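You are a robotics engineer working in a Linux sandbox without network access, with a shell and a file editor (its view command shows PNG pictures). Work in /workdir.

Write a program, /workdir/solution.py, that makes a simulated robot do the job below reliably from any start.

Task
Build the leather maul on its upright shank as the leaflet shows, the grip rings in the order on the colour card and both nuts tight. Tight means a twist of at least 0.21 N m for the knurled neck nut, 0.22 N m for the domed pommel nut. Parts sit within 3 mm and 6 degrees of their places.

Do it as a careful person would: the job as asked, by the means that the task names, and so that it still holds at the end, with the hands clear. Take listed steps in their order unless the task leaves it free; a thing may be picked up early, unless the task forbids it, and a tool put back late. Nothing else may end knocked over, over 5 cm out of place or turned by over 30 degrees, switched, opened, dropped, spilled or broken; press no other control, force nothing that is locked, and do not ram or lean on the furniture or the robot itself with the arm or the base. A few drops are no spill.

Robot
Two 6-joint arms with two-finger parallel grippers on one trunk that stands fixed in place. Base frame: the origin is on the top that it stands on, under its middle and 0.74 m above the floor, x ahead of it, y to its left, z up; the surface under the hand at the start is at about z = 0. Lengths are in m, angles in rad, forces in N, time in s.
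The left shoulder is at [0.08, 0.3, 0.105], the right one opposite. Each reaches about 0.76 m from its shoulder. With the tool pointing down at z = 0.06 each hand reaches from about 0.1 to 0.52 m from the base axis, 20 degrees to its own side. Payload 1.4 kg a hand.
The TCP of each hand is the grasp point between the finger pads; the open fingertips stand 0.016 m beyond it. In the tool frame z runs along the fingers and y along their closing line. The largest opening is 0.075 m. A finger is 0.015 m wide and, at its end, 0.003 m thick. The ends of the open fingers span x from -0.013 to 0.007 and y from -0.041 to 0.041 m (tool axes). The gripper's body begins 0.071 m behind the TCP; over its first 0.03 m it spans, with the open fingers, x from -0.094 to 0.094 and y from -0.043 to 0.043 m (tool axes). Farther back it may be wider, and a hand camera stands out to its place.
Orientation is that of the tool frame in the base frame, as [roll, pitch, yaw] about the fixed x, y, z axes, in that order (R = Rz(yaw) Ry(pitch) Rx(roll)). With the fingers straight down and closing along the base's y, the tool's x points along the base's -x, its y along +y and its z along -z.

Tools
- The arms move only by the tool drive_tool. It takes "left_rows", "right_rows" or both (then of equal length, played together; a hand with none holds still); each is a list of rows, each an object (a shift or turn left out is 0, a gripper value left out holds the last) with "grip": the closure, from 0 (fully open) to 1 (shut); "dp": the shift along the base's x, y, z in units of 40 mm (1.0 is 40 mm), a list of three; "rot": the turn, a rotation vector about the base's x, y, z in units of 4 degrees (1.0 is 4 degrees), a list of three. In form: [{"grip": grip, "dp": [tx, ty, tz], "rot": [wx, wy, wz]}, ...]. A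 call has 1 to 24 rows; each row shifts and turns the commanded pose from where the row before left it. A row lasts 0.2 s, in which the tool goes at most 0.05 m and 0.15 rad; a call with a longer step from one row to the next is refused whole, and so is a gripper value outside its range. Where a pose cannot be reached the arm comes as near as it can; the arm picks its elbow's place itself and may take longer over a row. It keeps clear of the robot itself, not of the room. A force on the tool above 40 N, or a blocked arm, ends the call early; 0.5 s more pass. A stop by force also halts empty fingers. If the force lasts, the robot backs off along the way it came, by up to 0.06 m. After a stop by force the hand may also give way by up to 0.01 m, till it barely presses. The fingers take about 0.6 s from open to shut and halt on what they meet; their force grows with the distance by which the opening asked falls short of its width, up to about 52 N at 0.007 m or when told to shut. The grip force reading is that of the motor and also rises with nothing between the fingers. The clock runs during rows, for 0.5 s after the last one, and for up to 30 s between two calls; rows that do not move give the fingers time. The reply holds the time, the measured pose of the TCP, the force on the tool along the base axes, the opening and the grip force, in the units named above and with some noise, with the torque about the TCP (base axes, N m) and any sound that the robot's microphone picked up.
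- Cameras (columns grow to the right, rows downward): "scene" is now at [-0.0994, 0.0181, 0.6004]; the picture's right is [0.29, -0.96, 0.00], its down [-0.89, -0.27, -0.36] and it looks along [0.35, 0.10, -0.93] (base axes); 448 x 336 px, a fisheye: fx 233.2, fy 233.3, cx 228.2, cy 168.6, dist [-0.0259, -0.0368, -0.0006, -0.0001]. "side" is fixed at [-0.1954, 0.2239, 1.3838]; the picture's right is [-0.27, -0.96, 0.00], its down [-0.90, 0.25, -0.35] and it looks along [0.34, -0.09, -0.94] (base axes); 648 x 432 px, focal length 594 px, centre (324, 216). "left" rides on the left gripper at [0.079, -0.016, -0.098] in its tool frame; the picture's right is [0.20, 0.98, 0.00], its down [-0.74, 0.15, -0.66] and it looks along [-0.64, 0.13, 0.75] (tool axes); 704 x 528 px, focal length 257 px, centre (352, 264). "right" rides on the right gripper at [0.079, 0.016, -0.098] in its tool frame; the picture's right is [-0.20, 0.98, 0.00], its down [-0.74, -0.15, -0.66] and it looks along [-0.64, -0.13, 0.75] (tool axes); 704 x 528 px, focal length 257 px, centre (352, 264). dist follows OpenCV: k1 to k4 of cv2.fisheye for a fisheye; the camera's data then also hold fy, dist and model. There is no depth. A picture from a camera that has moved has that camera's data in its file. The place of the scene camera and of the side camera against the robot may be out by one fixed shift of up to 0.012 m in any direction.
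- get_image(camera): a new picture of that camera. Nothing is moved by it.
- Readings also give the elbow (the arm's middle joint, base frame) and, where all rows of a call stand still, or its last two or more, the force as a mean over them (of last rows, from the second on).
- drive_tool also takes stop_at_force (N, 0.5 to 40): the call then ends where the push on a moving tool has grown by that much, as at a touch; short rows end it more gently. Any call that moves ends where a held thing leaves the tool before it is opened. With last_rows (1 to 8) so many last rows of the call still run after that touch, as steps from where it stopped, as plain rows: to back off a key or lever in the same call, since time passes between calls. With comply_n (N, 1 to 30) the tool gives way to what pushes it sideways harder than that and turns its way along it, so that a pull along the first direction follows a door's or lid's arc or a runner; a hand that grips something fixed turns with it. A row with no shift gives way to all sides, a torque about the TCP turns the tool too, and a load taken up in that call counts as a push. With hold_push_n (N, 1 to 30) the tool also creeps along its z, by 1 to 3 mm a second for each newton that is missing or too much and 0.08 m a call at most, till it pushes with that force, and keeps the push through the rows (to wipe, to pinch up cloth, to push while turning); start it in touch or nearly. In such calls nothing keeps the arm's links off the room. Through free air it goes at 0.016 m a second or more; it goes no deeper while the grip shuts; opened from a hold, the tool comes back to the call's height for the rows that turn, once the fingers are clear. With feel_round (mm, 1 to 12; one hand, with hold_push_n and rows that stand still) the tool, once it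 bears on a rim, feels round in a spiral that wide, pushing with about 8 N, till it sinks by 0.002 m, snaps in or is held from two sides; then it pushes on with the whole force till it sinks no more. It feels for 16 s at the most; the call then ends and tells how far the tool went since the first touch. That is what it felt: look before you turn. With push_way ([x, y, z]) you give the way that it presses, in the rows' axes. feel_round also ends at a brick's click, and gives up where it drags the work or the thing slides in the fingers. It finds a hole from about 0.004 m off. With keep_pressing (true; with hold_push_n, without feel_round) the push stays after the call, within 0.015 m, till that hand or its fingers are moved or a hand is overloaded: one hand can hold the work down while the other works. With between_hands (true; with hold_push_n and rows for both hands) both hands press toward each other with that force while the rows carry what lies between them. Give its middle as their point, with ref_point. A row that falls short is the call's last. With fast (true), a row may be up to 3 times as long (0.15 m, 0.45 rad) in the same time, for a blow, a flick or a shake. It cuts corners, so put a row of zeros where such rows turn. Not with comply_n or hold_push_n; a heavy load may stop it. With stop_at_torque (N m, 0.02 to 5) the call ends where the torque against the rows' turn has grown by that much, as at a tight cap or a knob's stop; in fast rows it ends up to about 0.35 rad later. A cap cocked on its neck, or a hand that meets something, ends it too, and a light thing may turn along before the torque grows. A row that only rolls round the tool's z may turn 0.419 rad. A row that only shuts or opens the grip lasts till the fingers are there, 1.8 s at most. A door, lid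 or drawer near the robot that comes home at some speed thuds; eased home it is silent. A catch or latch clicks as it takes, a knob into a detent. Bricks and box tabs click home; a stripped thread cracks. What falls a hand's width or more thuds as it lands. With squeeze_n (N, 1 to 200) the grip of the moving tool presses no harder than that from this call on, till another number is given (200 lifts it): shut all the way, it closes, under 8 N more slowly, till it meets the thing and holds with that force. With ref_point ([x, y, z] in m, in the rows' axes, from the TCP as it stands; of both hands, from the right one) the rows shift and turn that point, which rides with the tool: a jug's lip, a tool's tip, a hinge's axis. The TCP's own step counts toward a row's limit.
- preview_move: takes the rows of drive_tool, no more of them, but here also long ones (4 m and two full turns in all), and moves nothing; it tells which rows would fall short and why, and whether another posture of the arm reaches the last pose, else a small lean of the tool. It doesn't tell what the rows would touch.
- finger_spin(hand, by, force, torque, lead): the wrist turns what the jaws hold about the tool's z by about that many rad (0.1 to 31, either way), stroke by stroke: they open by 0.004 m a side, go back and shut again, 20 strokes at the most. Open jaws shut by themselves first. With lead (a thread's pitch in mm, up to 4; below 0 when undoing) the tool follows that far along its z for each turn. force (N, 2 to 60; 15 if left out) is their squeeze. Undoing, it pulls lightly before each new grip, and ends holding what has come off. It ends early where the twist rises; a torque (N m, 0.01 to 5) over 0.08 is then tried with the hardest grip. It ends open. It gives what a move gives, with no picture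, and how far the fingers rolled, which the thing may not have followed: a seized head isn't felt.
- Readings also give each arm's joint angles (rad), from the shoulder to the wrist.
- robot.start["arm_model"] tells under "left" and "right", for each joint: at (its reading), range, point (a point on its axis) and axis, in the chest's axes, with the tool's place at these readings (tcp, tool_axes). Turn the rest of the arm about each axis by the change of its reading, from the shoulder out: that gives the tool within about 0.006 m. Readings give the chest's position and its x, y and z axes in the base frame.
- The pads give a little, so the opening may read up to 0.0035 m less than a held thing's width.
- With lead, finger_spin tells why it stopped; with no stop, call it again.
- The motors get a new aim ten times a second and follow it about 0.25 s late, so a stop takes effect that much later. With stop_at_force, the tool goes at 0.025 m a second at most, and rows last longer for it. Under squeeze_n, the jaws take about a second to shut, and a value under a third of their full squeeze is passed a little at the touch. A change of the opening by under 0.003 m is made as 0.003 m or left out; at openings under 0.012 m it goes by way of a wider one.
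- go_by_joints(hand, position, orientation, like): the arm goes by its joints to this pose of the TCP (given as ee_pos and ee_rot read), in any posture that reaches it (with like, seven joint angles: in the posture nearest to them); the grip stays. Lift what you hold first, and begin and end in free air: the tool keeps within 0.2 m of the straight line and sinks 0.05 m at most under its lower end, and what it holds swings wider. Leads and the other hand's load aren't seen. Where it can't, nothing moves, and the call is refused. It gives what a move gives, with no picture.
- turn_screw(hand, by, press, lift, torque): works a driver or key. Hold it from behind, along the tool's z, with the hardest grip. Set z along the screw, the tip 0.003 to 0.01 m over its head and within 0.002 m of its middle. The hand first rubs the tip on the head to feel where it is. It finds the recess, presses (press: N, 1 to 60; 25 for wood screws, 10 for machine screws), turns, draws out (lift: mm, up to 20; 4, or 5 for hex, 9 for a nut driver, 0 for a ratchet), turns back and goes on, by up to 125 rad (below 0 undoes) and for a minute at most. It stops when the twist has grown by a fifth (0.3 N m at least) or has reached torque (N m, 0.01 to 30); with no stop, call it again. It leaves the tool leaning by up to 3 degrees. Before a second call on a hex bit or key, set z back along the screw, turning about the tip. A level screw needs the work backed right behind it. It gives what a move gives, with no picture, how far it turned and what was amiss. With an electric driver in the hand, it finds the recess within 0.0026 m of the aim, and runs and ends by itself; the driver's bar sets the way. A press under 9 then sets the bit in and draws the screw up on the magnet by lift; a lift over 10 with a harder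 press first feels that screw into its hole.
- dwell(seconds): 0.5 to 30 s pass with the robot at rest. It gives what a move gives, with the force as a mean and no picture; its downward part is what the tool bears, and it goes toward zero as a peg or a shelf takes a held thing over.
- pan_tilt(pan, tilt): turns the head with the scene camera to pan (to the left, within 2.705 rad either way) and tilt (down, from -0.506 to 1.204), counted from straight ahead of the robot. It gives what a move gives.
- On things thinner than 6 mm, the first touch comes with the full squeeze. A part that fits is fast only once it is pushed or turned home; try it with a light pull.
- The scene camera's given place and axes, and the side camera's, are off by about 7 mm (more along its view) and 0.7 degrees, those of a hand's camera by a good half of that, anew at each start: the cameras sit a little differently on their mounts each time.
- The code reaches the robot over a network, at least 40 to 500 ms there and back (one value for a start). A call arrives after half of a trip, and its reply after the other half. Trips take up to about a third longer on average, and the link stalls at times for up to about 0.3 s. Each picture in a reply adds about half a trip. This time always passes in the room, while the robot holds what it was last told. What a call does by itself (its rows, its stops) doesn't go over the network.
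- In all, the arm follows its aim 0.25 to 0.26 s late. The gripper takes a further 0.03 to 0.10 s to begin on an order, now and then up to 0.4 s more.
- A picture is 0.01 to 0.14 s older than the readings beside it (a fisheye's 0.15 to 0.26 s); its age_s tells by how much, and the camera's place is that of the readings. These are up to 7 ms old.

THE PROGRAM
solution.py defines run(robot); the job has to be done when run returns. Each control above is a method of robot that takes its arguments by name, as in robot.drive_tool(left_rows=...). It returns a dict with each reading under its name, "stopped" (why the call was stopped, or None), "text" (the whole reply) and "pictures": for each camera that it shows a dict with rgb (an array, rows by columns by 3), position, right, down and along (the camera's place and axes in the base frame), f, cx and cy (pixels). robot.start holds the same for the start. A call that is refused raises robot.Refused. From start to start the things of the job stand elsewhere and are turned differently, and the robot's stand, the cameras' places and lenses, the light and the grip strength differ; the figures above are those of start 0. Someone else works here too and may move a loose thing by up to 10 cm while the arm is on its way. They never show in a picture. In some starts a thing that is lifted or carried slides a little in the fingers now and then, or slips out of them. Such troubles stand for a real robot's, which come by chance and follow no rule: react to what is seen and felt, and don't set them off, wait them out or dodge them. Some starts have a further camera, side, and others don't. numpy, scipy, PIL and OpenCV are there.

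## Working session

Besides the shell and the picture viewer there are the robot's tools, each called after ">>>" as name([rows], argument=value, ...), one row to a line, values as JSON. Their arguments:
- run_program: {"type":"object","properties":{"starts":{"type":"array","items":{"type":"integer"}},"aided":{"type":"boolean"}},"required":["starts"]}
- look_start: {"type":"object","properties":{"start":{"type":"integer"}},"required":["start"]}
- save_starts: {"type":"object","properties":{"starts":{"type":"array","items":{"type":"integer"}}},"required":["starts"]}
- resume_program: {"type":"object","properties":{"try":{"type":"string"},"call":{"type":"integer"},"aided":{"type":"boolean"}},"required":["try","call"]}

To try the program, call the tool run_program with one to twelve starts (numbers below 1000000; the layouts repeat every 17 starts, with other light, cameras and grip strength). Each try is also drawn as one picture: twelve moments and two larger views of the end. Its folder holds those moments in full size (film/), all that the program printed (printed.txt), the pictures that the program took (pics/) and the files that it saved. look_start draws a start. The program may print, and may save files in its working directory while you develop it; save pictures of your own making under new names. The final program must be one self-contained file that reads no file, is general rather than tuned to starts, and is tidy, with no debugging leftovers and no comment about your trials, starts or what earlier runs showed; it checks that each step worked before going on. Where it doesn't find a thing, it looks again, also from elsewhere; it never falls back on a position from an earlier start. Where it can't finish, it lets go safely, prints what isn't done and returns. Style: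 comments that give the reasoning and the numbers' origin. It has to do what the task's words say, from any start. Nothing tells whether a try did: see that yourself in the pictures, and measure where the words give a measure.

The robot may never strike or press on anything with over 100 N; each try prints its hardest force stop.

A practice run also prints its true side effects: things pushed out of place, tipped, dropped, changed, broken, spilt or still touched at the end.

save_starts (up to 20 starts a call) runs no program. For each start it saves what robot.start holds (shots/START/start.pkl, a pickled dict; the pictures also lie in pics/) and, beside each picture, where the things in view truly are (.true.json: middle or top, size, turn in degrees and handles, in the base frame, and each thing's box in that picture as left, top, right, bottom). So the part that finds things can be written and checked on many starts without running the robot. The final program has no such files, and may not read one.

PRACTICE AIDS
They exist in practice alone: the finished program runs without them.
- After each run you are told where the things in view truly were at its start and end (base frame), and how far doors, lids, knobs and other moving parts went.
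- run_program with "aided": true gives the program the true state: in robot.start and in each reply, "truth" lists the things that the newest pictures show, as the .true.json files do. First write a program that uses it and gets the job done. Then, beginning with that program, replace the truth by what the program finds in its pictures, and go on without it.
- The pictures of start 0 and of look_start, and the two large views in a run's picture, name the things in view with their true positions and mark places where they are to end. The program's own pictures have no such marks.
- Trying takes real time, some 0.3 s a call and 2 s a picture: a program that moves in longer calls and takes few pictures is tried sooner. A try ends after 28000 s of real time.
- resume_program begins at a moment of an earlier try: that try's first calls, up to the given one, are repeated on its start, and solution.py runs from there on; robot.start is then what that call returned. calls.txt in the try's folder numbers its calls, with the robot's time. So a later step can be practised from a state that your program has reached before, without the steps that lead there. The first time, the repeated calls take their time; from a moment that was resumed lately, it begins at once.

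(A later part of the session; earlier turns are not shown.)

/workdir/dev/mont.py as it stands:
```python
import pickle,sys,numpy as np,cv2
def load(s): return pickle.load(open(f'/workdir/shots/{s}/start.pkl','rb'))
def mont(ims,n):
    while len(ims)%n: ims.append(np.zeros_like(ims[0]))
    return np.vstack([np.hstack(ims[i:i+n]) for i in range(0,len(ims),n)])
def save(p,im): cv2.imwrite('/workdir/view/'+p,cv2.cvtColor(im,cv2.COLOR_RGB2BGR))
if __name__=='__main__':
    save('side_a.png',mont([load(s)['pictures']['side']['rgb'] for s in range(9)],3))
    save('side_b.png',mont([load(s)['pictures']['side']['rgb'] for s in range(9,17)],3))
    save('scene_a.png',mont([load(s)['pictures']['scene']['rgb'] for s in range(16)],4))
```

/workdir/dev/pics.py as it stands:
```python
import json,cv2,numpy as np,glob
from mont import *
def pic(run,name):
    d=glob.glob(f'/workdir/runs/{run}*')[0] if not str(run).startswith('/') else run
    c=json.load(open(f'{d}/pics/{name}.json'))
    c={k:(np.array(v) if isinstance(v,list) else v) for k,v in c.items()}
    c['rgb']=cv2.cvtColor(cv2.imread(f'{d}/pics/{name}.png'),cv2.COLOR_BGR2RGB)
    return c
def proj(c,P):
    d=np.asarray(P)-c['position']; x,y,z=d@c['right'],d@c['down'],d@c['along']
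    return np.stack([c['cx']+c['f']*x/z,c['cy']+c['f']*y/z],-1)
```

```bash
cd /workdir; df -h . | tail -1
cd dev; cat > base.py <<'E'
import numpy as np, cv2
from scipy.spatial.transform import Rotation

UP = np.array([0.0, 0.0, 1.0])
HANDS = ("left", "right")

def rot(vec): return Rotation.from_rotvec(vec).as_matrix()
def rotvec(R): return Rotation.from_matrix(R).as_rotvec()
def unit(v): return v / np.linalg.norm(v, axis=-1, keepdims=True)

def axis_turn(axis, angle):
    c, s = np.cos(angle), np.sin(angle)
    R = np.zeros(np.shape(angle) + (3, 3))
    i, j = (axis + 1) % 3, (axis + 2) % 3
    R[..., axis, axis] = 1
    R[..., i, i] = R[..., j, j] = c
    R[..., j, i], R[..., i, j] = s, -s
    return R

def aim(yaw, pitch):
    return axis_turn(2, np.asarray(yaw, float)) @ axis_turn(1, np.pi - np.asarray(pitch, float))

class Chain:
    def __init__(self, start, hand):
        m = start["arm_model"][hand]
        real = [i for i, a in enumerate(m["axis"]) if np.any(a)]
        self.real = real
        at, limits = np.array(m["at"])[real], np.array(m["range"])[real]
        axes, points = unit(np.array(m["axis"])[real]), np.array(m["point"])[real] + start["chest position"]
        tcp = np.array(m["tcp"]) + start["chest position"]
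        self.zero = np.array([0, 0, 0, 0, np.pi / 2, 0])
        for i in range(5, -1, -1):
            R = rot(axes[i] * (self.zero[i] - at[i]))
            tcp = points[i] + R @ (tcp - points[i])
            points[i + 1:] = points[i] + (points[i + 1:] - points[i]) @ R.T
            axes[i + 1:] = axes[i + 1:] @ R.T
        self.axis = [2, 1, 1, 1, 0, 2]
        self.sign = np.sign(axes[range(6), self.axis])
        self.limits = np.sort((limits - self.zero[:, None]) * self.sign[:, None], axis=1)
        wrist = np.array([points[5, 0], points[0, 1], points[4, 2]])
        nodes = np.array([points[0] * [1, 1, 0], points[1], points[2], points[3], wrist, wrist, tcp])
        nodes[:, 1] = nodes[0, 1]
        self.foot, self.links = nodes[0], np.diff(nodes, axis=0)

    def angles(self, readings):
        return (np.array(readings)[self.real] - self.zero) * self.sign

    def frames(self, q):
        R, p = np.eye(3), self.foot + np.zeros(np.shape(q)[:-1] + (3,))
        Rs, ps = [], [p]
        for i in range(6):
            R = R @ axis_turn(self.axis[i], q[..., i])
            p = p + R @ self.links[i]
            Rs.append(R); ps.append(p)
        return ps, Rs

    def fk(self, q):
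        ps, Rs = self.frames(q)
        return ps[-1], Rs[-1]

    def ik(self, p, R):
        w = p - R @ self.links[5] - self.foot
        q1 = np.arctan2(w[..., 1], w[..., 0])
        M = axis_turn(2, -q1) @ R
        lean = np.arctan2(M[..., 0, 2], M[..., 2, 2]) % (2 * np.pi)
        q5 = -np.arcsin(np.clip(M[..., 1, 2], -1, 1))
        q6 = np.arctan2(M[..., 1, 0], M[..., 1, 1])
        x = np.hypot(w[..., 0], w[..., 1]) - self.links[0, 0] - self.links[3, 2] * np.sin(lean)
        z = w[..., 2] - self.links[0, 2] - self.links[3, 2] * np.cos(lean)
        a, b = np.linalg.norm(self.links[1:3], axis=1)
        cos = (x * x + z * z - a * a - b * b) / (2 * a * b)
        bend = np.arccos(np.clip(cos, -1, 1))
        q2 = np.arctan2(x, z) - np.arctan2(b * np.sin(bend), a + b * np.cos(bend))
        q3 = bend - np.arctan2(self.links[2, 0], self.links[2, 2])
        q = np.stack([q1, q2, q3, lean - q2 - q3, q5, q6], -1)
        room = np.minimum(q - self.limits[:, 0], self.limits[:, 1] - q).min(-1)
        return q, np.minimum(room, np.where(cos < 1, bend - 0.3, -1))
E
cat > devlib.py <<'E'
import pickle, numpy as np
from base import *
class Log:
    """records every call"""
    def __init__(s,robot):
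        s.r=robot; s.start=robot.start; s.Refused=robot.Refused; s.log=[('start',{},s.strip(robot.start))]
    def strip(s,r):
        r=dict(r); r['pictures']={c:{k:v for k,v in p.items() if k!='rgb'} for c,p in r.get('pictures',{}).items()}; return r
    def __getattr__(s,n):
        f=getattr(s.r,n)
        def g(**kw):
            r=f(**kw); s.log.append((n,kw,s.strip(r))); return r
        return g
    def save(s): pickle.dump(s.log,open('log.pkl','wb'))
def logged(fn):
    def run(robot):
        L=Log(robot)
        try: fn(L)
        finally: L.save()
    return run
def RM(rpy): return Rotation.from_euler('xyz',rpy).as_matrix()
GRIP=np.array([[-.003,s*.04,.008,.01] for s in(1,-1)]+[[-.012,s*.045,-.02,.018] for s in(1,-1)]+[[-.03,s*.05,-.05,.028] for s in(1,-1)]+[[-.044+a*.025,s*.025,-.085,.028] for s in(1,-1) for a in(1,-1)]+[[-.044,0,-.12,.035],[-.044,0,-.166,.06],[.079,0,-.098,.035],[.03,0,-.11,.02]])
def balls(ch,q):
    ps,Rs=ch.frames(q); P=[ps[6][...,None,:]+np.einsum('...ij,kj->...ki',Rs[5],GRIP[:,:3])]; r=list(GRIP[:,3])
    for i in(1,2):
        for t in np.linspace(.2,1,5): P.append((ps[i]*(1-t)+ps[i+1]*t)[...,None,:]); r.append(.045)
    return np.concatenate(P,-2),np.array(r)
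class Sim:
    def __init__(s,robot,shank=(.33,.01),head=(.437,.109),wall=.49,start=None):
        s.r=robot; s.st=robot.start; s.ch={h:Chain(start or robot.start,h) for h in HANDS}; s.shank=np.array(shank); s.head=np.array(head); s.wall=wall
    def q(s,h): return s.ch[h].angles(s.st[h+'_joint angles'])
    def pose(s,h): return np.array(s.st[h+'_ee_pos']),RM(s.st[h+'_ee_rot'])
    def clear(s,h,q,qo=None):
        P,r=balls(s.ch[h],q); o='left' if h=='right' else 'right'
        def cyl(c,R,H):
            a=np.linalg.norm(P[...,:2]-c,axis=-1)-R; b=P[...,2]-H
            return np.hypot(np.maximum(a,0),np.maximum(b,0))-r
        d=[P[...,2]-r-.02,cyl(s.shank,.01,.211),cyl(s.head,.028,.06),cyl(np.array([-.04,0]),.06,.7),s.wall+P[...,2]*.36-P[...,0]-r,cyl(s.ch[o].foot[:2],.06,.15)]
        Po,ro=balls(s.ch[o],s.q(o) if qo is None else qo)
        d.append((np.linalg.norm(P[...,None,:]-Po,axis=-1)-ro).min(-1)-r)
        own=cyl(s.ch[h].foot[:2],.06,.15); own[...,len(GRIP):]=1; d.append(own)
        return np.min(d,axis=(0,-1))
    def rows(s,ps,Rs): return [{'dp':list((ps[i+1]-ps[i])/.04),'rot':list(np.degrees(rotvec(Rs[i+1]@Rs[i].T))/4)} for i in range(len(ps)-1)]
    def drive(s,h,rows,**kw):
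        while rows:
            r=s.r.drive_tool(**{h+'_rows':rows[:24]},**kw); rows=rows[24:]; s.st=r
            ex=[l for l in r['text'].split('\n') if not l.startswith(('clock','left_','right_','chest','head pan')) and 'joints allow' not in l]
            if ex: print('   !',r['clock'],ex)
            if r['stopped']: break
        return r
    def joint(s,h,q,still=1,**kw):
        q0=s.q(h); ch=s.ch[h]
        for n in range(1,100):
            ps,Rs=ch.fk(q0+np.linspace(0,1,n+1)[:,None]*(q-q0)); rows=s.rows(ps,Rs)
            if max(np.linalg.norm(r['dp']) for r in rows)<.9 and max(np.linalg.norm(r['rot']) for r in rows)<1.9: break
        return s.drive(h,rows+[{}]*still,**kw)
    def line(s,h,p,R=None,step=.02,still=1,**kw):
        p0,R0=s.pose(h); R=R0 if R is None else R; rv=rotvec(R@R0.T); n=int(max(np.linalg.norm(p-p0)/step,np.linalg.norm(rv)/.12))+1
        return s.drive(h,[{'dp':list((p-p0)/n/.04),'rot':list(np.degrees(rv)/n/4)}]*n+[{}]*still,**kw)
    def pathok(s,h,a,b,m=.02): return s.clear(h,a+np.linspace(0,1,25)[1:,None]*(b-a)).min()>m
    def goto(s,h,p,R,m=.02):
        q,room=s.ch[h].ik(np.array(p),R); assert room>0,room; q0=s.q(h); rng=np.random.default_rng(0)
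        if not s.pathok(h,q0,q,m):
            for i in range(500):
                v=np.clip((q0+q)/2+rng.normal(size=6)*(.1+i/500),s.ch[h].limits[:,0]+.1,s.ch[h].limits[:,1]-.1)
                if s.pathok(h,q0,v,m) and s.pathok(h,v,q,m): s.joint(h,v,still=0); break
            else: raise RuntimeError('no path')
        r=s.joint(h,q); pp,RR=s.pose(h)
        print(h,r['clock'],'err mm',((pp-p)*1e3).round(1),'deg',np.degrees(rotvec(RR@R.T)).round(2),'dq',np.degrees(s.q(h)-q).round(2),'F',r[h+'_force'])
        return r
    def look(s,h): return s.r.get_image(camera=h)
E
cat > exp1.py <<'E'
from devlib import *
D=np.radians
@logged
def run(robot):
    S=Sim(robot); rng=np.random.default_rng(1)
    for h,sg in(('left',1),('right',-1)): S.goto(h,[.25,sg*.35,.22],aim(0,D(30)),m=-.03)
    for h,sg in(('right',-1),('left',1)):
        n=0
        while n<16:
            p=np.array([rng.uniform(.12,.42),sg*rng.uniform(-.05,.35),rng.uniform(.05,.28)])
            yaw=np.arctan2(0-p[1],.33-p[0])+rng.uniform(-.8,.8); R=aim(yaw,D(rng.uniform(0,35)))
            q,room=S.ch[h].ik(p,R)
            if room<.1 or S.clear(h,q)<.03 or not S.pathok(h,S.q(h),q): continue
            S.goto(h,p,R); S.look(h); n+=1
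        # same pose from two sides, joint by joint
        p=np.array([.24,sg*.15,.16]); R=aim(-sg*.7,D(25)); S.goto(h,p,R); q,_=S.ch[h].ik(p,R); S.look(h)
        for d in (np.ones(6),-np.ones(6),np.array([1,-1,1,-1,1,-1]),-np.array([1,-1,1,-1,1,-1])):
            S.joint(h,q+d*.07); S.goto(h,p,R); S.look(h)
        S.goto(h,[.25,sg*.35,.22],aim(0,D(30)))
    # gripper close-ups
    S.goto('right',[.2,-.13,.12],aim(0,0)); S.goto('left',[.17,.02,.2],aim(D(-90),D(55)),m=0); S.look('left')
    S.goto('right',[.2,-.13,.12],aim(D(-90),0),m=0); S.look('left')
    S.drive('right',[{'grip':1}]); S.look('right'); S.look('left')
    S.drive('right',[{'grip':.57}]); S.look('right'); print(S.st['right_finger_gap'])
    robot.get_image(camera='scene')
E
cat > /workdir/solution.py <<'E'
import sys; sys.path.insert(0,'/workdir/dev')
from exp1 import run
E
cat > fake.py <<'E'
from devlib import *
from mont import load
class Fake:
    Refused=Exception
    def __init__(s,n):
        s.start=load(n); s.st=dict(s.start); s.ch={h:Chain(s.start,h) for h in HANDS}
    def drive_tool(s,**kw):
        st=s.st=dict(s.st); st['text']='clock'
        for h in HANDS:
            p,R=np.array(st[h+'_ee_pos']),RM(st[h+'_ee_rot'])
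            for r in kw.get(h+'_rows',[]):
                p=p+.04*np.array(r.get('dp',[0,0,0])); R=rot(np.radians(4)*np.array(r.get('rot',[0,0,0])))@R
            q,room=s.ch[h].ik(p,R); 
            if room<0: print('ROOM',room)
            j=np.zeros(7); j[s.ch[h].real]=q*s.ch[h].sign+s.ch[h].zero
            st[h+'_ee_pos']=p; st[h+'_ee_rot']=Rotation.from_matrix(R).as_euler('xyz'); st[h+'_joint angles']=j
        return st
    def get_image(s,**kw): return {}
E
cd /tmp; PYTHONPATH=/workdir/dev python3 -c "
from fake import *
import exp1
F=Fake(3); ch=F.ch['left']; print(ch.links,ch.limits,ch.fk(ch.angles(F.start['left_joint angles']))[0],F.start['left_ee_pos'])
exp1.run(F)" | tail -12
```

```text
/dev/vda        252G  1.5G   80G   2% /Traceback (most recent call last):
  File "<string>", line 2, in <module>
    from fake import *
  File "/workdir/dev/fake.py", line 1, in <module>
    from devlib import *
  File "/workdir/dev/devlib.py", line 2, in <module>
    from base import *
  File "/workdir/dev/base.py", line 1, in <module>
    import numpy as np, cv2
ModuleNotFoundError: No module named 'cv2'
```

```bash
cd /tmp; echo $PYTHONPATH; PYTHONPATH=$PYTHONPATH:/workdir/dev python3 -c "
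from fake import *
import exp1
F=Fake(3); ch=F.ch['left']; print(ch.links,ch.limits,ch.fk(ch.angles(F.start['left_joint angles']))[0],F.start['left_ee_pos'])
exp1.run(F)" | (head -14; tail -8)
```

```text
[[ 2.00008982e-02  0.00000000e+00  1.05000000e-01]
 [-5.45272889e-05  0.00000000e+00  2.64058271e-01]
 [-5.99852438e-02  0.00000000e+00  2.45072751e-01]
 [ 5.15610875e-05  0.00000000e+00  7.40316232e-02]
 [ 0.00000000e+00  0.00000000e+00  0.00000000e+00]
 [ 4.40178023e-02  0.00000000e+00  1.66257142e-01]] [[-3.01942     2.58309   ]
 [-1.53589     2.05949   ]
 [ 0.03491     3.05433   ]
 [-1.53589     1.53589   ]
 [-1.53589367  1.53588633]
 [-2.05949     2.05949   ]] [0.3969379  0.29620332 0.10316399] [0.3972, 0.2963, 0.1031]
left 0.0 err mm [ 0.2  0.1 -0.1] deg [-0.03 -0.03 -0.06] dq [ 0.06  0.02  0.03 -0.04  0.09  0.08] F [-0.2, -0.8, -0.6]
right 0.0 err mm [ 0.   0.  -0.1] deg [0. 0. 0.] dq [ 0.01 -0.01  0.02 -0.01  0.    0.01] F [1.4, -0.1, 0.8]
right 0.0 err mm [-0. -0.  0.] deg [0. 0. 0.] dq [-0.01 -0.   -0.    0.   -0.   -0.01] F [1.4, -0.1, 0.8]Traceback (most recent call last):
  File "<string>", line 5, in <module>
    exp1.run(F)
    ~~~~~~~~^^^
  File "/workdir/dev/devlib.py", line 18, in run
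    try: fn(L)
         ~~^^^
  File "/workdir/dev/exp1.py", line 22, in run
    S.goto('right',[.2,-.13,.12],aim(D(-90),0),m=0); S.look('left')
    ~~~~~~^^^^^^^^^^^^^^^^^^^^^^^^^^^^^^^^^^^^^^^^^
  File "/workdir/dev/devlib.py", line 62, in goto
    q,room=s.ch[h].ik(np.array(p),R); assert room>0,room; q0=s.q(h); rng=np.random.default_rng(0)
                                             ^^^^^^
AssertionError: -0.24390013737789085
```

```bash
cd /tmp; sed -i "s/\[.2,-.13,.12\],aim(D(-90),0)/[.2,-.13,.12],aim(D(90),0)/" /workdir/dev/exp1.py; PYTHONPATH=$PYTHONPATH:/workdir/dev python3 -c "
from fake import *
import exp1
F=Fake(3)
exp1.run(F)" | tail -4
```

```text
right 0.0 err mm [ 0.  -0.1  0. ] deg [-0.  0.  0.] dq [-0.01 -0.01  0.    0.01  0.   -0.01] F [1.4, -0.1, 0.8]
left 0.0 err mm [ 0.   0.1 -0. ] deg [ 0. -0.  0.] dq [ 0.03 -0.01  0.01  0.01  0.02  0.02] F [-0.2, -0.8, -0.6]
right 0.0 err mm [ 0. -0.  0.] deg [ 0. -0. -0.] dq [-0. -0.  0.  0.  0. -0.] F [1.4, -0.1, 0.8]
0.0749
```

>>> run_program(starts=[3], aided=true)

```text
start 3: the program ran to its end; ended at 178 s after 107 calls; force stops 0; side effects: none; picture: runs/004_start3/film.png
truly, at the start (base frame, m): maul head middle [0.437, 0.109, 0.03], turned -86.0 degrees; wide brass washer middle [0.434, 0.273, 0.004], turned 121.0 degrees; leather grip ring middle [0.345, -0.192, 0.005], turned -80.0 degrees; leather grip ring middle [0.219, 0.285, 0.005], turned -69.0 degrees; leather grip ring middle [0.336, -0.126, 0.005], turned -22.0 degrees; leather grip ring middle [0.229, -0.048, 0.005], turned -139.0 degrees; leather grip ring middle [0.331, 0.337, 0.005], turned 38.0 degrees; leather grip ring middle [0.101, -0.133, 0.005], turned -145.0 degrees; leather grip ring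 middle [0.496, 0.04, 0.005], turned 71.0 degrees; leather grip ring middle [0.418, -0.286, 0.005], turned -34.0 degrees; leather grip ring middle [0.196, 0.063, 0.005], turned 82.0 degrees; small brass washer middle [0.241, 0.007, 0.004], turned 3.0 degrees; knurled neck nut middle [0.164, -0.143, 0.007], turned -163.0 degrees; domed pommel nut middle [0.439, -0.199, 0.011], turned 19.0 degrees; leaflet middle [0.599, -0.24, 0.133], turned -90.0 degrees; colour card middle [0.603, 0.175, 0.068], turned -85.0 degrees
truly, at the end (base frame, m): maul head middle [0.437, 0.109, 0.03], turned -86.0 degrees; wide brass washer middle [0.434, 0.273, 0.004], turned 121.0 degrees; leather grip ring middle [0.345, -0.192, 0.005], turned -80.0 degrees; leather grip ring middle [0.219, 0.285, 0.005], turned -69.0 degrees; leather grip ring middle [0.336, -0.126, 0.005], turned -22.0 degrees; leather grip ring middle [0.229, -0.048, 0.005], turned -139.0 degrees; leather grip ring middle [0.331, 0.337, 0.005], turned 38.0 degrees; leather grip ring middle [0.101, -0.133, 0.005], turned -145.0 degrees; leather grip ring middle [0.496, 0.04, 0.005], turned 71.0 degrees; leather grip ring middle [0.418, -0.286, 0.005], turned -34.0 degrees; leather grip ring middle [0.196, 0.063, 0.005], turned 82.0 degrees; small brass washer middle [0.241, 0.007, 0.004], turned 3.0 degrees; knurled neck nut middle [0.164, -0.143, 0.007], turned -163.0 degrees; domed pommel nut middle [0.439, -0.199, 0.011], turned 19.0 degrees; maul shank middle [0.33, 0.01, 0.11], turned -90.0 degrees; leaflet middle [0.599, -0.24, 0.133], turned -90.0 degrees
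t 102.7 err mm [ 3.  -1.5  2.7] deg [0.17 0.38 0.53] dq [ 0.33  1.17 -1.45  0.62  0.18 -0.2 ] F [0.5, -0.6, 1.1]
left 105.8 err mm [-2.4  1.6 -0.7] deg [-0.29  0.11 -0.18] dq [ 0.51 -0.38  0.51  0.12  0.29  0.67] F [0.6, -0.1, -1.0]
left 108.7 err mm [1.4 0.8 1.6] deg [ 0.3  -0.19  0.46] dq [-0.01 -0.03 -0.39  0.09 -0.43 -0.41] F [1.1, -0.1, 0.9]
left 111.5 err mm [-1.6 -3.7  0.3] deg [-0.18  0.71 -0.19] dq [-0.5   0.52 -0.67  0.31  0.43 -0.51] F [0.5, 0.3, 0.2]
left 114.2 err mm [ 0.8 -1.2  3.1] deg [-0.21 -0.51 -0.69] dq [-0.23 -0.23 -0.48  0.31  0.06  0.43] F [1.3, -0.5, 0.0]
left 117.7 err mm [ 0.4  1.8 -3.9] deg [-0.27  0.52  0.08] dq [ 0.8   0.09  0.65 -0.5   0.61  0.63] F [-1.1, 1.1, 0.1]
left 120.6 err mm [-0.4  1.1 -0.5] deg [ 0.45 -0.02  0.29] dq [-0.12  0.19 -0.16  0.32 -0.37 -0.31] F [-0.1, 0.7, -1.3]
left 123.6 err mm [ 0.6  1.6 -2.1] deg [ 0.25 -0.12  0.2 ] dq [ 0.19 -0.06  0.62 -0.47 -0.26  0.07] F [0.3, 1.2, -1.2]
left 127.1 err mm [-1.9 -3.4  2.7] deg [-0.19  0.04 -0.07] dq [-0.81  0.48 -0.93  0.58 -0.12 -0.78] F [0.1, -0.6, 0.3]
left 130.8 err mm [1.2 0.1 0.3] deg [-0.39 -0.26  0.07] dq [ 0.52 -0.14  0.11 -0.18  0.18  0.43] F [0.4, -0.1, 1.0]
left 133.9 err mm [-2.8  0.1 -1. ] deg [-0.02  0.36 -0.48] dq [ 0.26 -0.08  0.21  0.52 -0.03  0.85] F [0.1, -0.1, -0.1]
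left 137.1 err mm [-1.   0.9 -0.7] deg [-0.34 -0.17  0.64] dq [ 0.29 -0.35  0.64 -0.55  0.3  -0.35] F [-0.6, 0.2, -0.7]
left 140.7 err mm [ 1.5  0.3 -0.8] deg [ 0.18  0.25 -0.1 ] dq [ 0.34  0.42 -0.17  0.02  0.24  0.49] F [1.6, -0.4, 0.7]
left 144.7 err mm [-1.9  2.2 -1.8] deg [ 0.96  1.01 -0.17] dq [ 0.05  0.59 -0.23  1.05 -0.04  0.26] F [-0.3, 0.6, -0.8]
left 148.6 err mm [ 1.7 -3.7  5.3] deg [-1.12 -1.05  0.05] dq [-0.46 -0.38 -0.63 -0.49 -0.04 -0.43] F [-0.1, -0.1, 0.1]
left 152.5 err mm [-1.7  0.4 -2.2] deg [-0.29  0.27  0.64] dq [ 0.05 -0.38  0.75 -0.38  0.13 -0.6 ] F [-0.5, -0.5, -0.1]
left 156.5 err mm [0.1 0.6 1.2] deg [ 0.7  -0.19 -0.3 ] dq [-0.35  0.31 -0.57  0.54 -0.67  0.2 ] F [0.2, -0.1, 1.3]
left 159.8 err mm [ 0.4 -1.2 -1.7] deg [-0.33 -0.08 -0.16] dq [-0.   -0.14  0.48 -0.28  0.4  -0.01] F [-0.3, -0.2, -2.1]
right 162.7 err mm [-2.3  0.5  3.9] deg [0.32 0.   0.61] dq [ 0.36 -0.4  -0.53  0.66 -0.22 -0.21] F [-0.3, -0.2, 0.0]
left 166.5 err mm [-0.6  1.4  1.7] deg [0.23 0.05 0.4 ] dq [-0.17 -0.27 -0.38  0.55 -0.53 -0.47] F [-0.6, -0.5, -0.2]
right 170.8 err mm [ 2.5 -1.7 -2.4] deg [-0.23 -0.2  -0.7 ] dq [-0.61  0.18  0.41 -0.46  0.18  0.07] F [-0.5, -0.8, -0.5]
0.032
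```

```bash
cd /workdir/dev; cat >> pics.py <<'E'
import pickle,os
def runlog(run):
    """list of pictures with the latest readings and truth"""
    d=sorted(glob.glob(f'/workdir/runs/{run}_*'))[0]; log=pickle.load(open(d+'/log.pkl','rb'))
    files=sorted([f for f in glob.glob(d+'/pics/*.png') if not os.path.basename(f).startswith('000')],key=lambda f:int(os.path.basename(f).split('_')[0]))
    out=[]; st=log[0][2]
    for n,kw,r in log[1:]:
        if 'left_ee_pos' in r: st=r
        for cam,p in r['pictures'].items():
            f=files.pop(0); assert cam in f
            p=dict(p,cam=cam,file=f,st=st,truth=r.get('truth')); out.append(p)
    return log,out
def rgb(p): return cv2.cvtColor(cv2.imread(p['file']),cv2.COLOR_BGR2RGB)
E
python3 -c "
from pics import *
log,P=runlog('004'); print(len(P)); print(P[-2]['truth'][:2] if isinstance(P[-2]['truth'],list) else P[-2]['truth'])
up=lambda im,x,y:cv2.resize(im[y:y+264,x:x+352],None,fx=2,fy=2,interpolation=cv2.INTER_CUBIC)
g=lambda im:(255*(im/255.)**.6).astype(np.uint8)
save('a.png',mont([g(rgb(P[i]))[::-1,::-1] for i in(-6,-5,-4,-2)]+[rgb(P[i]) for i in (16,37)],2))
"; ls ../runs/004_start3/film | head -20
```

```text
48
[{'name': 'maul head', 'centre': [0.437, 0.109, 0.03], 'size': [0.056, 0.056, 0.06], 'yaw': -86.0, 'tilt': 0, 'foot_top_z': [0.0, 0.06]}, {'name': 'wide brass washer', 'centre': [0.434, 0.273, 0.004], 'size': [0.046, 0.046, 0.008], 'yaw': 121.0, 'tilt': 0, 'foot_top_z': [0.0, 0.008]}]
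00_0s.png
01_12s.png
02_34s.png
03_50s.png
04_65s.png
05_84s.png
06_97s.png
07_115s.png
08_131s.png
09_149s.png
10_176s.png
11_178s.png
```

View /workdir/view/a.png

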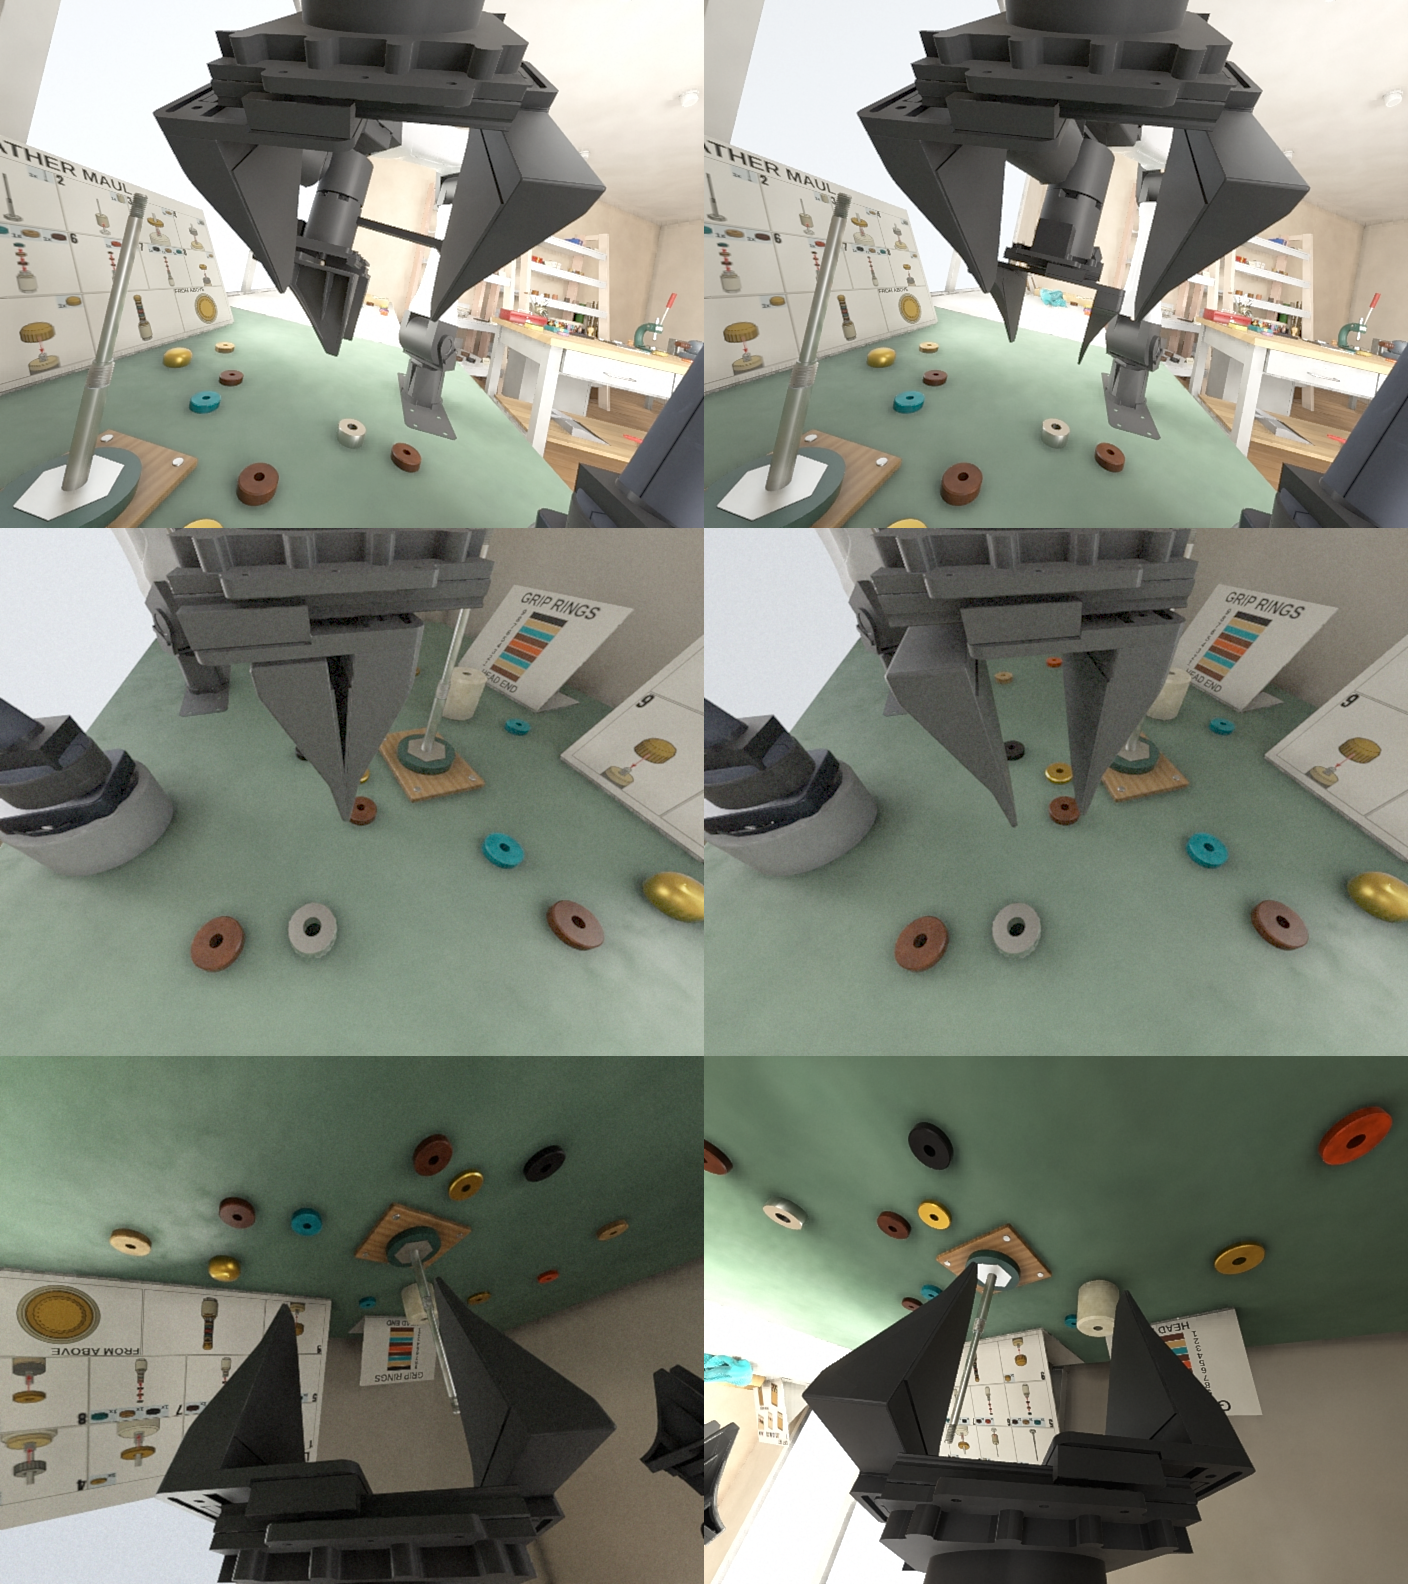

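```bash
cd /workdir/dev; cat > vis.py <<'E'
import numpy as np, cv2
from base import *
from scipy.optimize import least_squares

SHAPES = {
    "ring": [(0.015, 0), (0.016, 0.001), (0.016, 0.009), (0.015, 0.010)],
    "small washer": [(0.015, 0), (0.016, 0.001), (0.016, 0.007), (0.015, 0.008)],
    "wide washer": [(0.022, 0), (0.023, 0.001), (0.023, 0.007), (0.022, 0.008)],
    "neck nut": [(0.0155, 0), (0.0163, 0.001), (0.0163, 0.013), (0.0155, 0.014)],
    "pommel nut": [(0.017, 0), (0.018, 0.001), (0.018, 0.012), (0.015, 0.018), (0.007, 0.022)],
    "head": [(0.025, 0), (0.028, 0.003), (0.028, 0.057), (0.025, 0.060)],
}
NAMES={'maul head':'head','wide brass washer':'wide washer','leather grip ring':'ring','small brass washer':'small washer','knurled neck nut':'neck nut','domed pommel nut':'pommel nut'}

class View:
    def __init__(self, pic, rgb):
        self.rgb = rgb.astype(np.float32)
        self.p = np.array(pic["position"], float)
        self.R = Rotation.from_matrix(np.array([pic["right"], pic["down"], pic["along"]]).T).as_matrix()
        self.f = np.array([pic["f"], pic.get("fy", pic["f"])]); self.c = np.array([pic["cx"], pic["cy"]]) - 0.5
        self.dist = pic.get("dist") if pic.get("model") == "fisheye" else None
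    def project(self, P):
        d = (np.asarray(P) - self.p) @ self.R
        if self.dist is None:
            return self.c + self.f * d[..., :2] / np.maximum(d[..., 2:], 1e-4)
        r = np.linalg.norm(d[..., :2], axis=-1, keepdims=True) + 1e-9
        t = np.arctan2(r, d[..., 2:])
        return self.c + self.f * d[..., :2] / r * t * np.polyval([*self.dist[::-1], 1], t * t)
    def sample(self, uv):
        uv = np.asarray(uv, np.float32)
        flat = uv.reshape(-1, uv.shape[-2], 2)
        return cv2.remap(self.rgb, flat, None, cv2.INTER_LINEAR, borderMode=cv2.BORDER_REPLICATE).reshape(uv.shape[:-1] + (3,))
    def inside(self, uv, m=2):
        h, w = self.rgb.shape[:2]
        return (uv[..., 0] > m) & (uv[..., 0] < w - 1 - m) & (uv[..., 1] > m) & (uv[..., 1] < h - 1 - m)

def body(shape, n=48):
    a = np.linspace(0, 2 * np.pi, n, endpoint=False)
    return np.array([[r * np.cos(t), r * np.sin(t), z] for r, z in shape for t in a])

def outline(view, pts, n=64):
    uv = view.project(pts)
    hull = cv2.convexHull(uv.astype(np.float32), returnPoints=False)[:, 0]
    hull = np.r_[hull, hull[0]]
    s = np.r_[0, np.cumsum(np.linalg.norm(np.diff(uv[hull], axis=0), axis=1))]
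    t = (np.arange(n) + .5) / n * s[-1]
    P = np.stack([np.interp(t, s, pts[hull, k]) for k in range(3)], 1)
    uv = view.project(P)
    tang = unit(np.roll(uv, -1, 0) - np.roll(uv, 1, 0))
    nrm = np.stack([tang[:, 1], -tang[:, 0]], 1)
    nrm *= np.sign(((uv - uv.mean(0)) * nrm).sum())
    return P, uv, nrm

def edges(view, uv, nrm, reach):
    s = np.arange(-reach - 1.5, reach + 1.51, .25)
    prof = view.sample(uv[:, None] + s[:, None] * nrm[:, None])
    prof = (2 * prof + np.roll(prof, 1, 0) * 0 ) / 2
    d = prof[:, 8:] - prof[:, :-8]
    lum = d.mean(-1, keepdims=True)
    g = np.sqrt((((d - .6 * lum)) ** 2).sum(-1)); s = s[4:-4]
    k = np.clip(np.argmax(g * (1 - .3 * (s / reach) ** 2), 1), 2, len(s) - 3); i = np.arange(len(k))
    a, b, c = g[i, k - 2], g[i, k], g[i, k + 2]
    return s[k] + .5 * np.clip(.5 * (a - c) / np.minimum(a - 2 * b + c, -1e-6), -1, 1), b

def fit_part(view, shape, foot, reaches=(5, 3, 2, 2)):
    pts = body(shape); foot = np.array(foot, float)
    for reach in reaches:
        P, uv, nrm = outline(view, pts + foot)
        off, strength = edges(view, uv, nrm, reach)
        J = np.stack([((view.project(P + e * 1e-4) - uv) * nrm).sum(1) / 1e-4 for e in np.eye(3)], 1)
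        w0 = np.minimum(strength / np.median(strength), 1) * view.inside(uv); w = w0
        for _ in range(6):
            x = np.linalg.solve((J.T * w) @ J + 1e3 * np.eye(3), (J.T * w) @ off)
            res = off - J @ x; w = w0 / (1 + (res / (.2 * reach)) ** 2) ** 2
        foot += x
    return foot, np.mean((abs(res) < .7) * view.inside(uv)), np.median(strength)
E
cat > cal1.py <<'E'
from pics import *; from vis import *
import sys
log,P=runlog(sys.argv[1]); T={}
for p in P:
    for t in p['truth']:
        if t['name'] in NAMES: T[tuple(t['centre'])]=NAMES[t['name']]
T=[(np.array([c[0],c[1],0]),n) for c,n in T.items()]
out=[];ims=[]
for ip,p in enumerate(P):
    if p['cam']=='scene': continue
    im=rgb(p); v=View(p,im); R0=v.R.copy(); p0=v.p.copy()
    f=np.log(cv2.GaussianBlur(v.rgb,(0,0),1.5)+8); a=f[...,1]-f[...,0]; b=f[...,1]-f[...,2]
    fg=np.clip(np.maximum(-a-.05,a-.65)*5,0,1); fg=cv2.GaussianBlur(fg,(0,0),4)
    C=np.array([t[0]+[0,0,.005] for t in T]); best=(-1,)
    g=np.radians(np.arange(-8,8.1,1.)); G=np.stack(np.meshgrid(g,g,g),-1).reshape(-1,3); Rs=Rotation.from_rotvec(G).as_matrix()@R0
    d=np.einsum('nj,gjk->gnk',C-p0,Rs); uv=v.c+v.f*d[...,:2]/np.maximum(d[...,2:],1e-3)
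    sc=(cv2.remap(fg,np.clip(uv,-9,2000).astype(np.float32),None,cv2.INTER_LINEAR)*(uv[...,1]<330)).sum(1)-20*(G**2).sum(1); v.R=Rs[sc.argmax()]
    for it in range(3):
        obs=[]
        for i,(c,n) in enumerate(T):
            if n in('head','pommel nut') or not v.inside(v.project(c),10): continue
            ft,q,s=fit_part(v,SHAPES[n],c,(7,5,3,2,2) if it==0 else (3,2,2))
            h=np.array([0,0,SHAPES[n][-1][1]/2]); sc=np.linalg.norm(ft+h-v.p)/np.linalg.norm(c+h-v.p)
            if q>.75 and abs(sc-1)<.15: obs.append((i,c+h,v.project(ft+h),sc,q,np.linalg.norm(ft+h-v.p)))
        if len(obs)<4: break
        X=np.array([o[1] for o in obs]); U=np.array([o[2] for o in obs]); Rk=v.R.copy(); pk=v.p.copy()
        def res(x):
            v.R=rot(x[:3])@Rk; v.p=pk+x[3:]; return np.r_[(v.project(X)-U).ravel(),(v.p-p0)/.03]
        r=least_squares(res,np.zeros(6),loss='soft_l1',f_scale=.7); res(r.x)
    if len(obs)<4: print(ip,'few'); continue
    from devlib import RM
    h=p['cam']; tcp=np.array(p['st'][h+'_ee_pos']); dR=v.R@R0.T; tcp2=v.p+dR@(tcp-p0)
    print(ip,h,len(obs),'rms %.2f'%np.sqrt(np.mean(r.fun**2)),'rot',np.degrees(rotvec(dR)).round(1),'cam',((v.p-p0)*1e3).round(1),'tcp',((tcp2-tcp)*1e3).round(1),'scale %.3f %.3f'%(np.mean([o[3] for o in obs]),np.std([o[3] for o in obs])))
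    out.append(dict(ip=ip,p=p,obs=obs,R=v.R,pos=v.p,R0=R0,p0=p0))
pickle.dump((out,T,log[0][2]),open(f'cal_{sys.argv[1]}.pkl','wb'))
E
python3 cal1.py 004
```

```text
0 few
1 right 7 rms 0.15 rot [ 1.2 -2.6 -4.3] cam [-11.9   0.6  -4.5] tcp [-1.5  4.7 -4. ] scale 1.016 0.012
2 right 8 rms 0.23 rot [ 2.3 -1.3 -3.2] cam [-6.4  6.9 -3.5] tcp [-0.3  4.1  2. ] scale 1.015 0.015
3 right 9 rms 0.21 rot [ 0.7 -1.7 -3.4] cam [-4.8  1.9 -4.8] tcp [ 2.2 -1.7 -1.5] scale 1.026 0.020
4 few
5 right 8 rms 0.15 rot [ 0.7 -3.2 -4.1] cam [-10.7  -0.1  -2.7] tcp [ 0.5  2.3 -2.6] scale 1.024 0.017
6 right 8 rms 0.21 rot [ 4.5  0.4 -3.2] cam [-11.8  13.4  -4.7] tcp [-8.2 10.7  0.2] scale 1.015 0.009
7 right 8 rms 0.18 rot [ 2.3 -1.9 -4.1] cam [-13.8   5.7  -8.7] tcp [-4.3  8.9 -4.8] scale 1.019 0.010
8 right 9 rms 0.20 rot [ 4.7 -0.4 -3.7] cam [-9.6 12.1 -6.8] tcp [-8.3  9.3 -4.8] scale 1.014 0.013
9 right 9 rms 0.39 rot [ 3.8 -0.4 -3.7] cam [-13.3  12.2  -9. ] tcp [-8.9 11.2 -4.3] scale 1.046 0.048
10 right 7 rms 0.16 rot [ 4.6 -1.1 -4. ] cam [-8.7 10.6 -6. ] tcp [-7.9  8.7 -4.6] scale 1.018 0.009
11 right 5 rms 0.19 rot [ 2.1 -2.7 -4.1] cam [-13.4   1.6  -5. ] tcp [-3.6  7.7 -4.1] scale 1.016 0.007
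12 right 7 rms 0.14 rot [ 1.6 -3.2 -4.2] cam [-12.8   0.1  -4.4] tcp [-1.6  4.5 -3.6] scale 1.024 0.008
13 right 8 rms 0.32 rot [ 3.2 -2.3 -4.2] cam [ -8.6   8.8 -10.5] tcp [-4.4  6.7 -6.1] scale 1.023 0.022
14 few
15 right 7 rms 0.15 rot [ 1.2 -2.7 -4.2] cam [-12.    1.4  -4. ] tcp [-1.4  5.  -3.2] scale 1.021 0.010
16 right 8 rms 0.18 rot [ 3.7 -1.4 -3.6] cam [-7.2  9.7 -6.8] tcp [-2.1  6.8 -0.5] scale 1.017 0.014
17 right 8 rms 0.19 rot [ 3.8 -1.5 -3.4] cam [-8.1 10.  -7.2] tcp [-3.3  7.6 -0.9] scale 1.013 0.012
18 right 8 rms 0.19 rot [ 3.9 -1.4 -3.6] cam [-7.6  9.8 -6.6] tcp [-2.7  7.  -0.2] scale 1.018 0.011
19 right 8 rms 0.18 rot [ 3.8 -1.4 -3.4] cam [-7.9 10.  -6.9] tcp [-3.1  7.5 -0.5] scale 1.020 0.014
20 right 8 rms 0.19 rot [ 3.7 -1.3 -3.7] cam [-7.4  9.9 -6.6] tcp [-2.5  7.  -0.5] scale 1.016 0.008
21 left 7 rms 0.29 rot [ 3.3  2.6 -1. ] cam [12.1 23.3 -1. ] tcp [10.4 23.6 -6.1] scale 1.006 0.010
22 few
23 left 9 rms 0.28 rot [ 3.5  2.5 -0.8] cam [13.3 22.3 -0.6] tcp [10.7 24.7 -4.8] scale 1.010 0.011
24 few
25 left 7 rms 0.41 rot [ 2.1  4.1 -0.9] cam [14.1 11.9  3. ] tcp [ 7.4 13.6 -4.5] scale 1.030 0.033
26 left 4 rms 0.19 rot [-1.5  4.6 -0.4] cam [14.9  2.4 -0.4] tcp [ 6.7 -0.6 -3.6] scale 1.038 0.028
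27 few
28 left 4 rms 0.11 rot [ 1.3  3.9 -0.5] cam [ 6.1  4.4 -2.9] tcp [ 1.4  5.5 -5.5] scale 1.031 0.006
29 left 6 rms 0.12 rot [ 0.6  4.3 -0.9] cam [10.4  3.6 -1.3] tcp [ 3.7  3.8 -4.7] scale 1.029 0.017
30 left 6 rms 0.25 rot [ 0.5  4.6 -0.8] cam [12.8 12.9  3.4] tcp [ 6.  12.4 -4.2] scale 1.010 0.004
31 left 7 rms 0.54 rot [ 3.3  3.2 -0.6] cam [16.9 15.7  3.5] tcp [11.8 19.6 -3.7] scale 1.042 0.048
32 few
33 left 9 rms 0.36 rot [ 2.9  3.3 -0.8] cam [13.4 20.5  1.4] tcp [ 9.6 22.2 -5.4] scale 1.026 0.039
34 left 5 rms 0.15 rot [ 2.8  3.1 -1. ] cam [9.5 9.  2.3] tcp [ 4.4 11.2 -4.8] scale 1.033 0.012
35 few
36 few
37 few
38 few
39 left 7 rms 0.52 rot [ 2.1  4.1 -1.1] cam [12.8 14.   2. ] tcp [ 7.6 14.3 -7. ] scale 1.025 0.037
40 few
41 left 7 rms 0.54 rot [ 2.1  4.2 -1.1] cam [13.  13.9  2.3] tcp [ 7.4 14.3 -6.7] scale 1.021 0.036
42 left 6 rms 0.19 rot [ 3.5  2.6 -0.9] cam [11.  12.7 -4.5] tcp [  9.2  12.2 -12.9] scale 1.012 0.010
43 left 6 rms 0.20 rot [ 3.5  2.6 -0.9] cam [10.9 12.6 -4.5] tcp [  9.1  12.2 -12.8] scale 1.012 0.009
44 right 6 rms 0.29 rot [ 3.  -1.6 -4.4] cam [-14.9   5.3 -12.2] tcp [-6.1  8.6 -7.5] scale 1.016 0.007
45 left 6 rms 0.20 rot [ 3.5  2.6 -0.9] cam [10.9 12.7 -4.4] tcp [  9.   12.2 -12.8] scale 1.013 0.009
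46 right 9 rms 0.40 rot [ 2.8 -1.7 -4.3] cam [-15.2   5.9 -12.4] tcp [-6.4  9.  -7.9] scale 1.032 0.042
```

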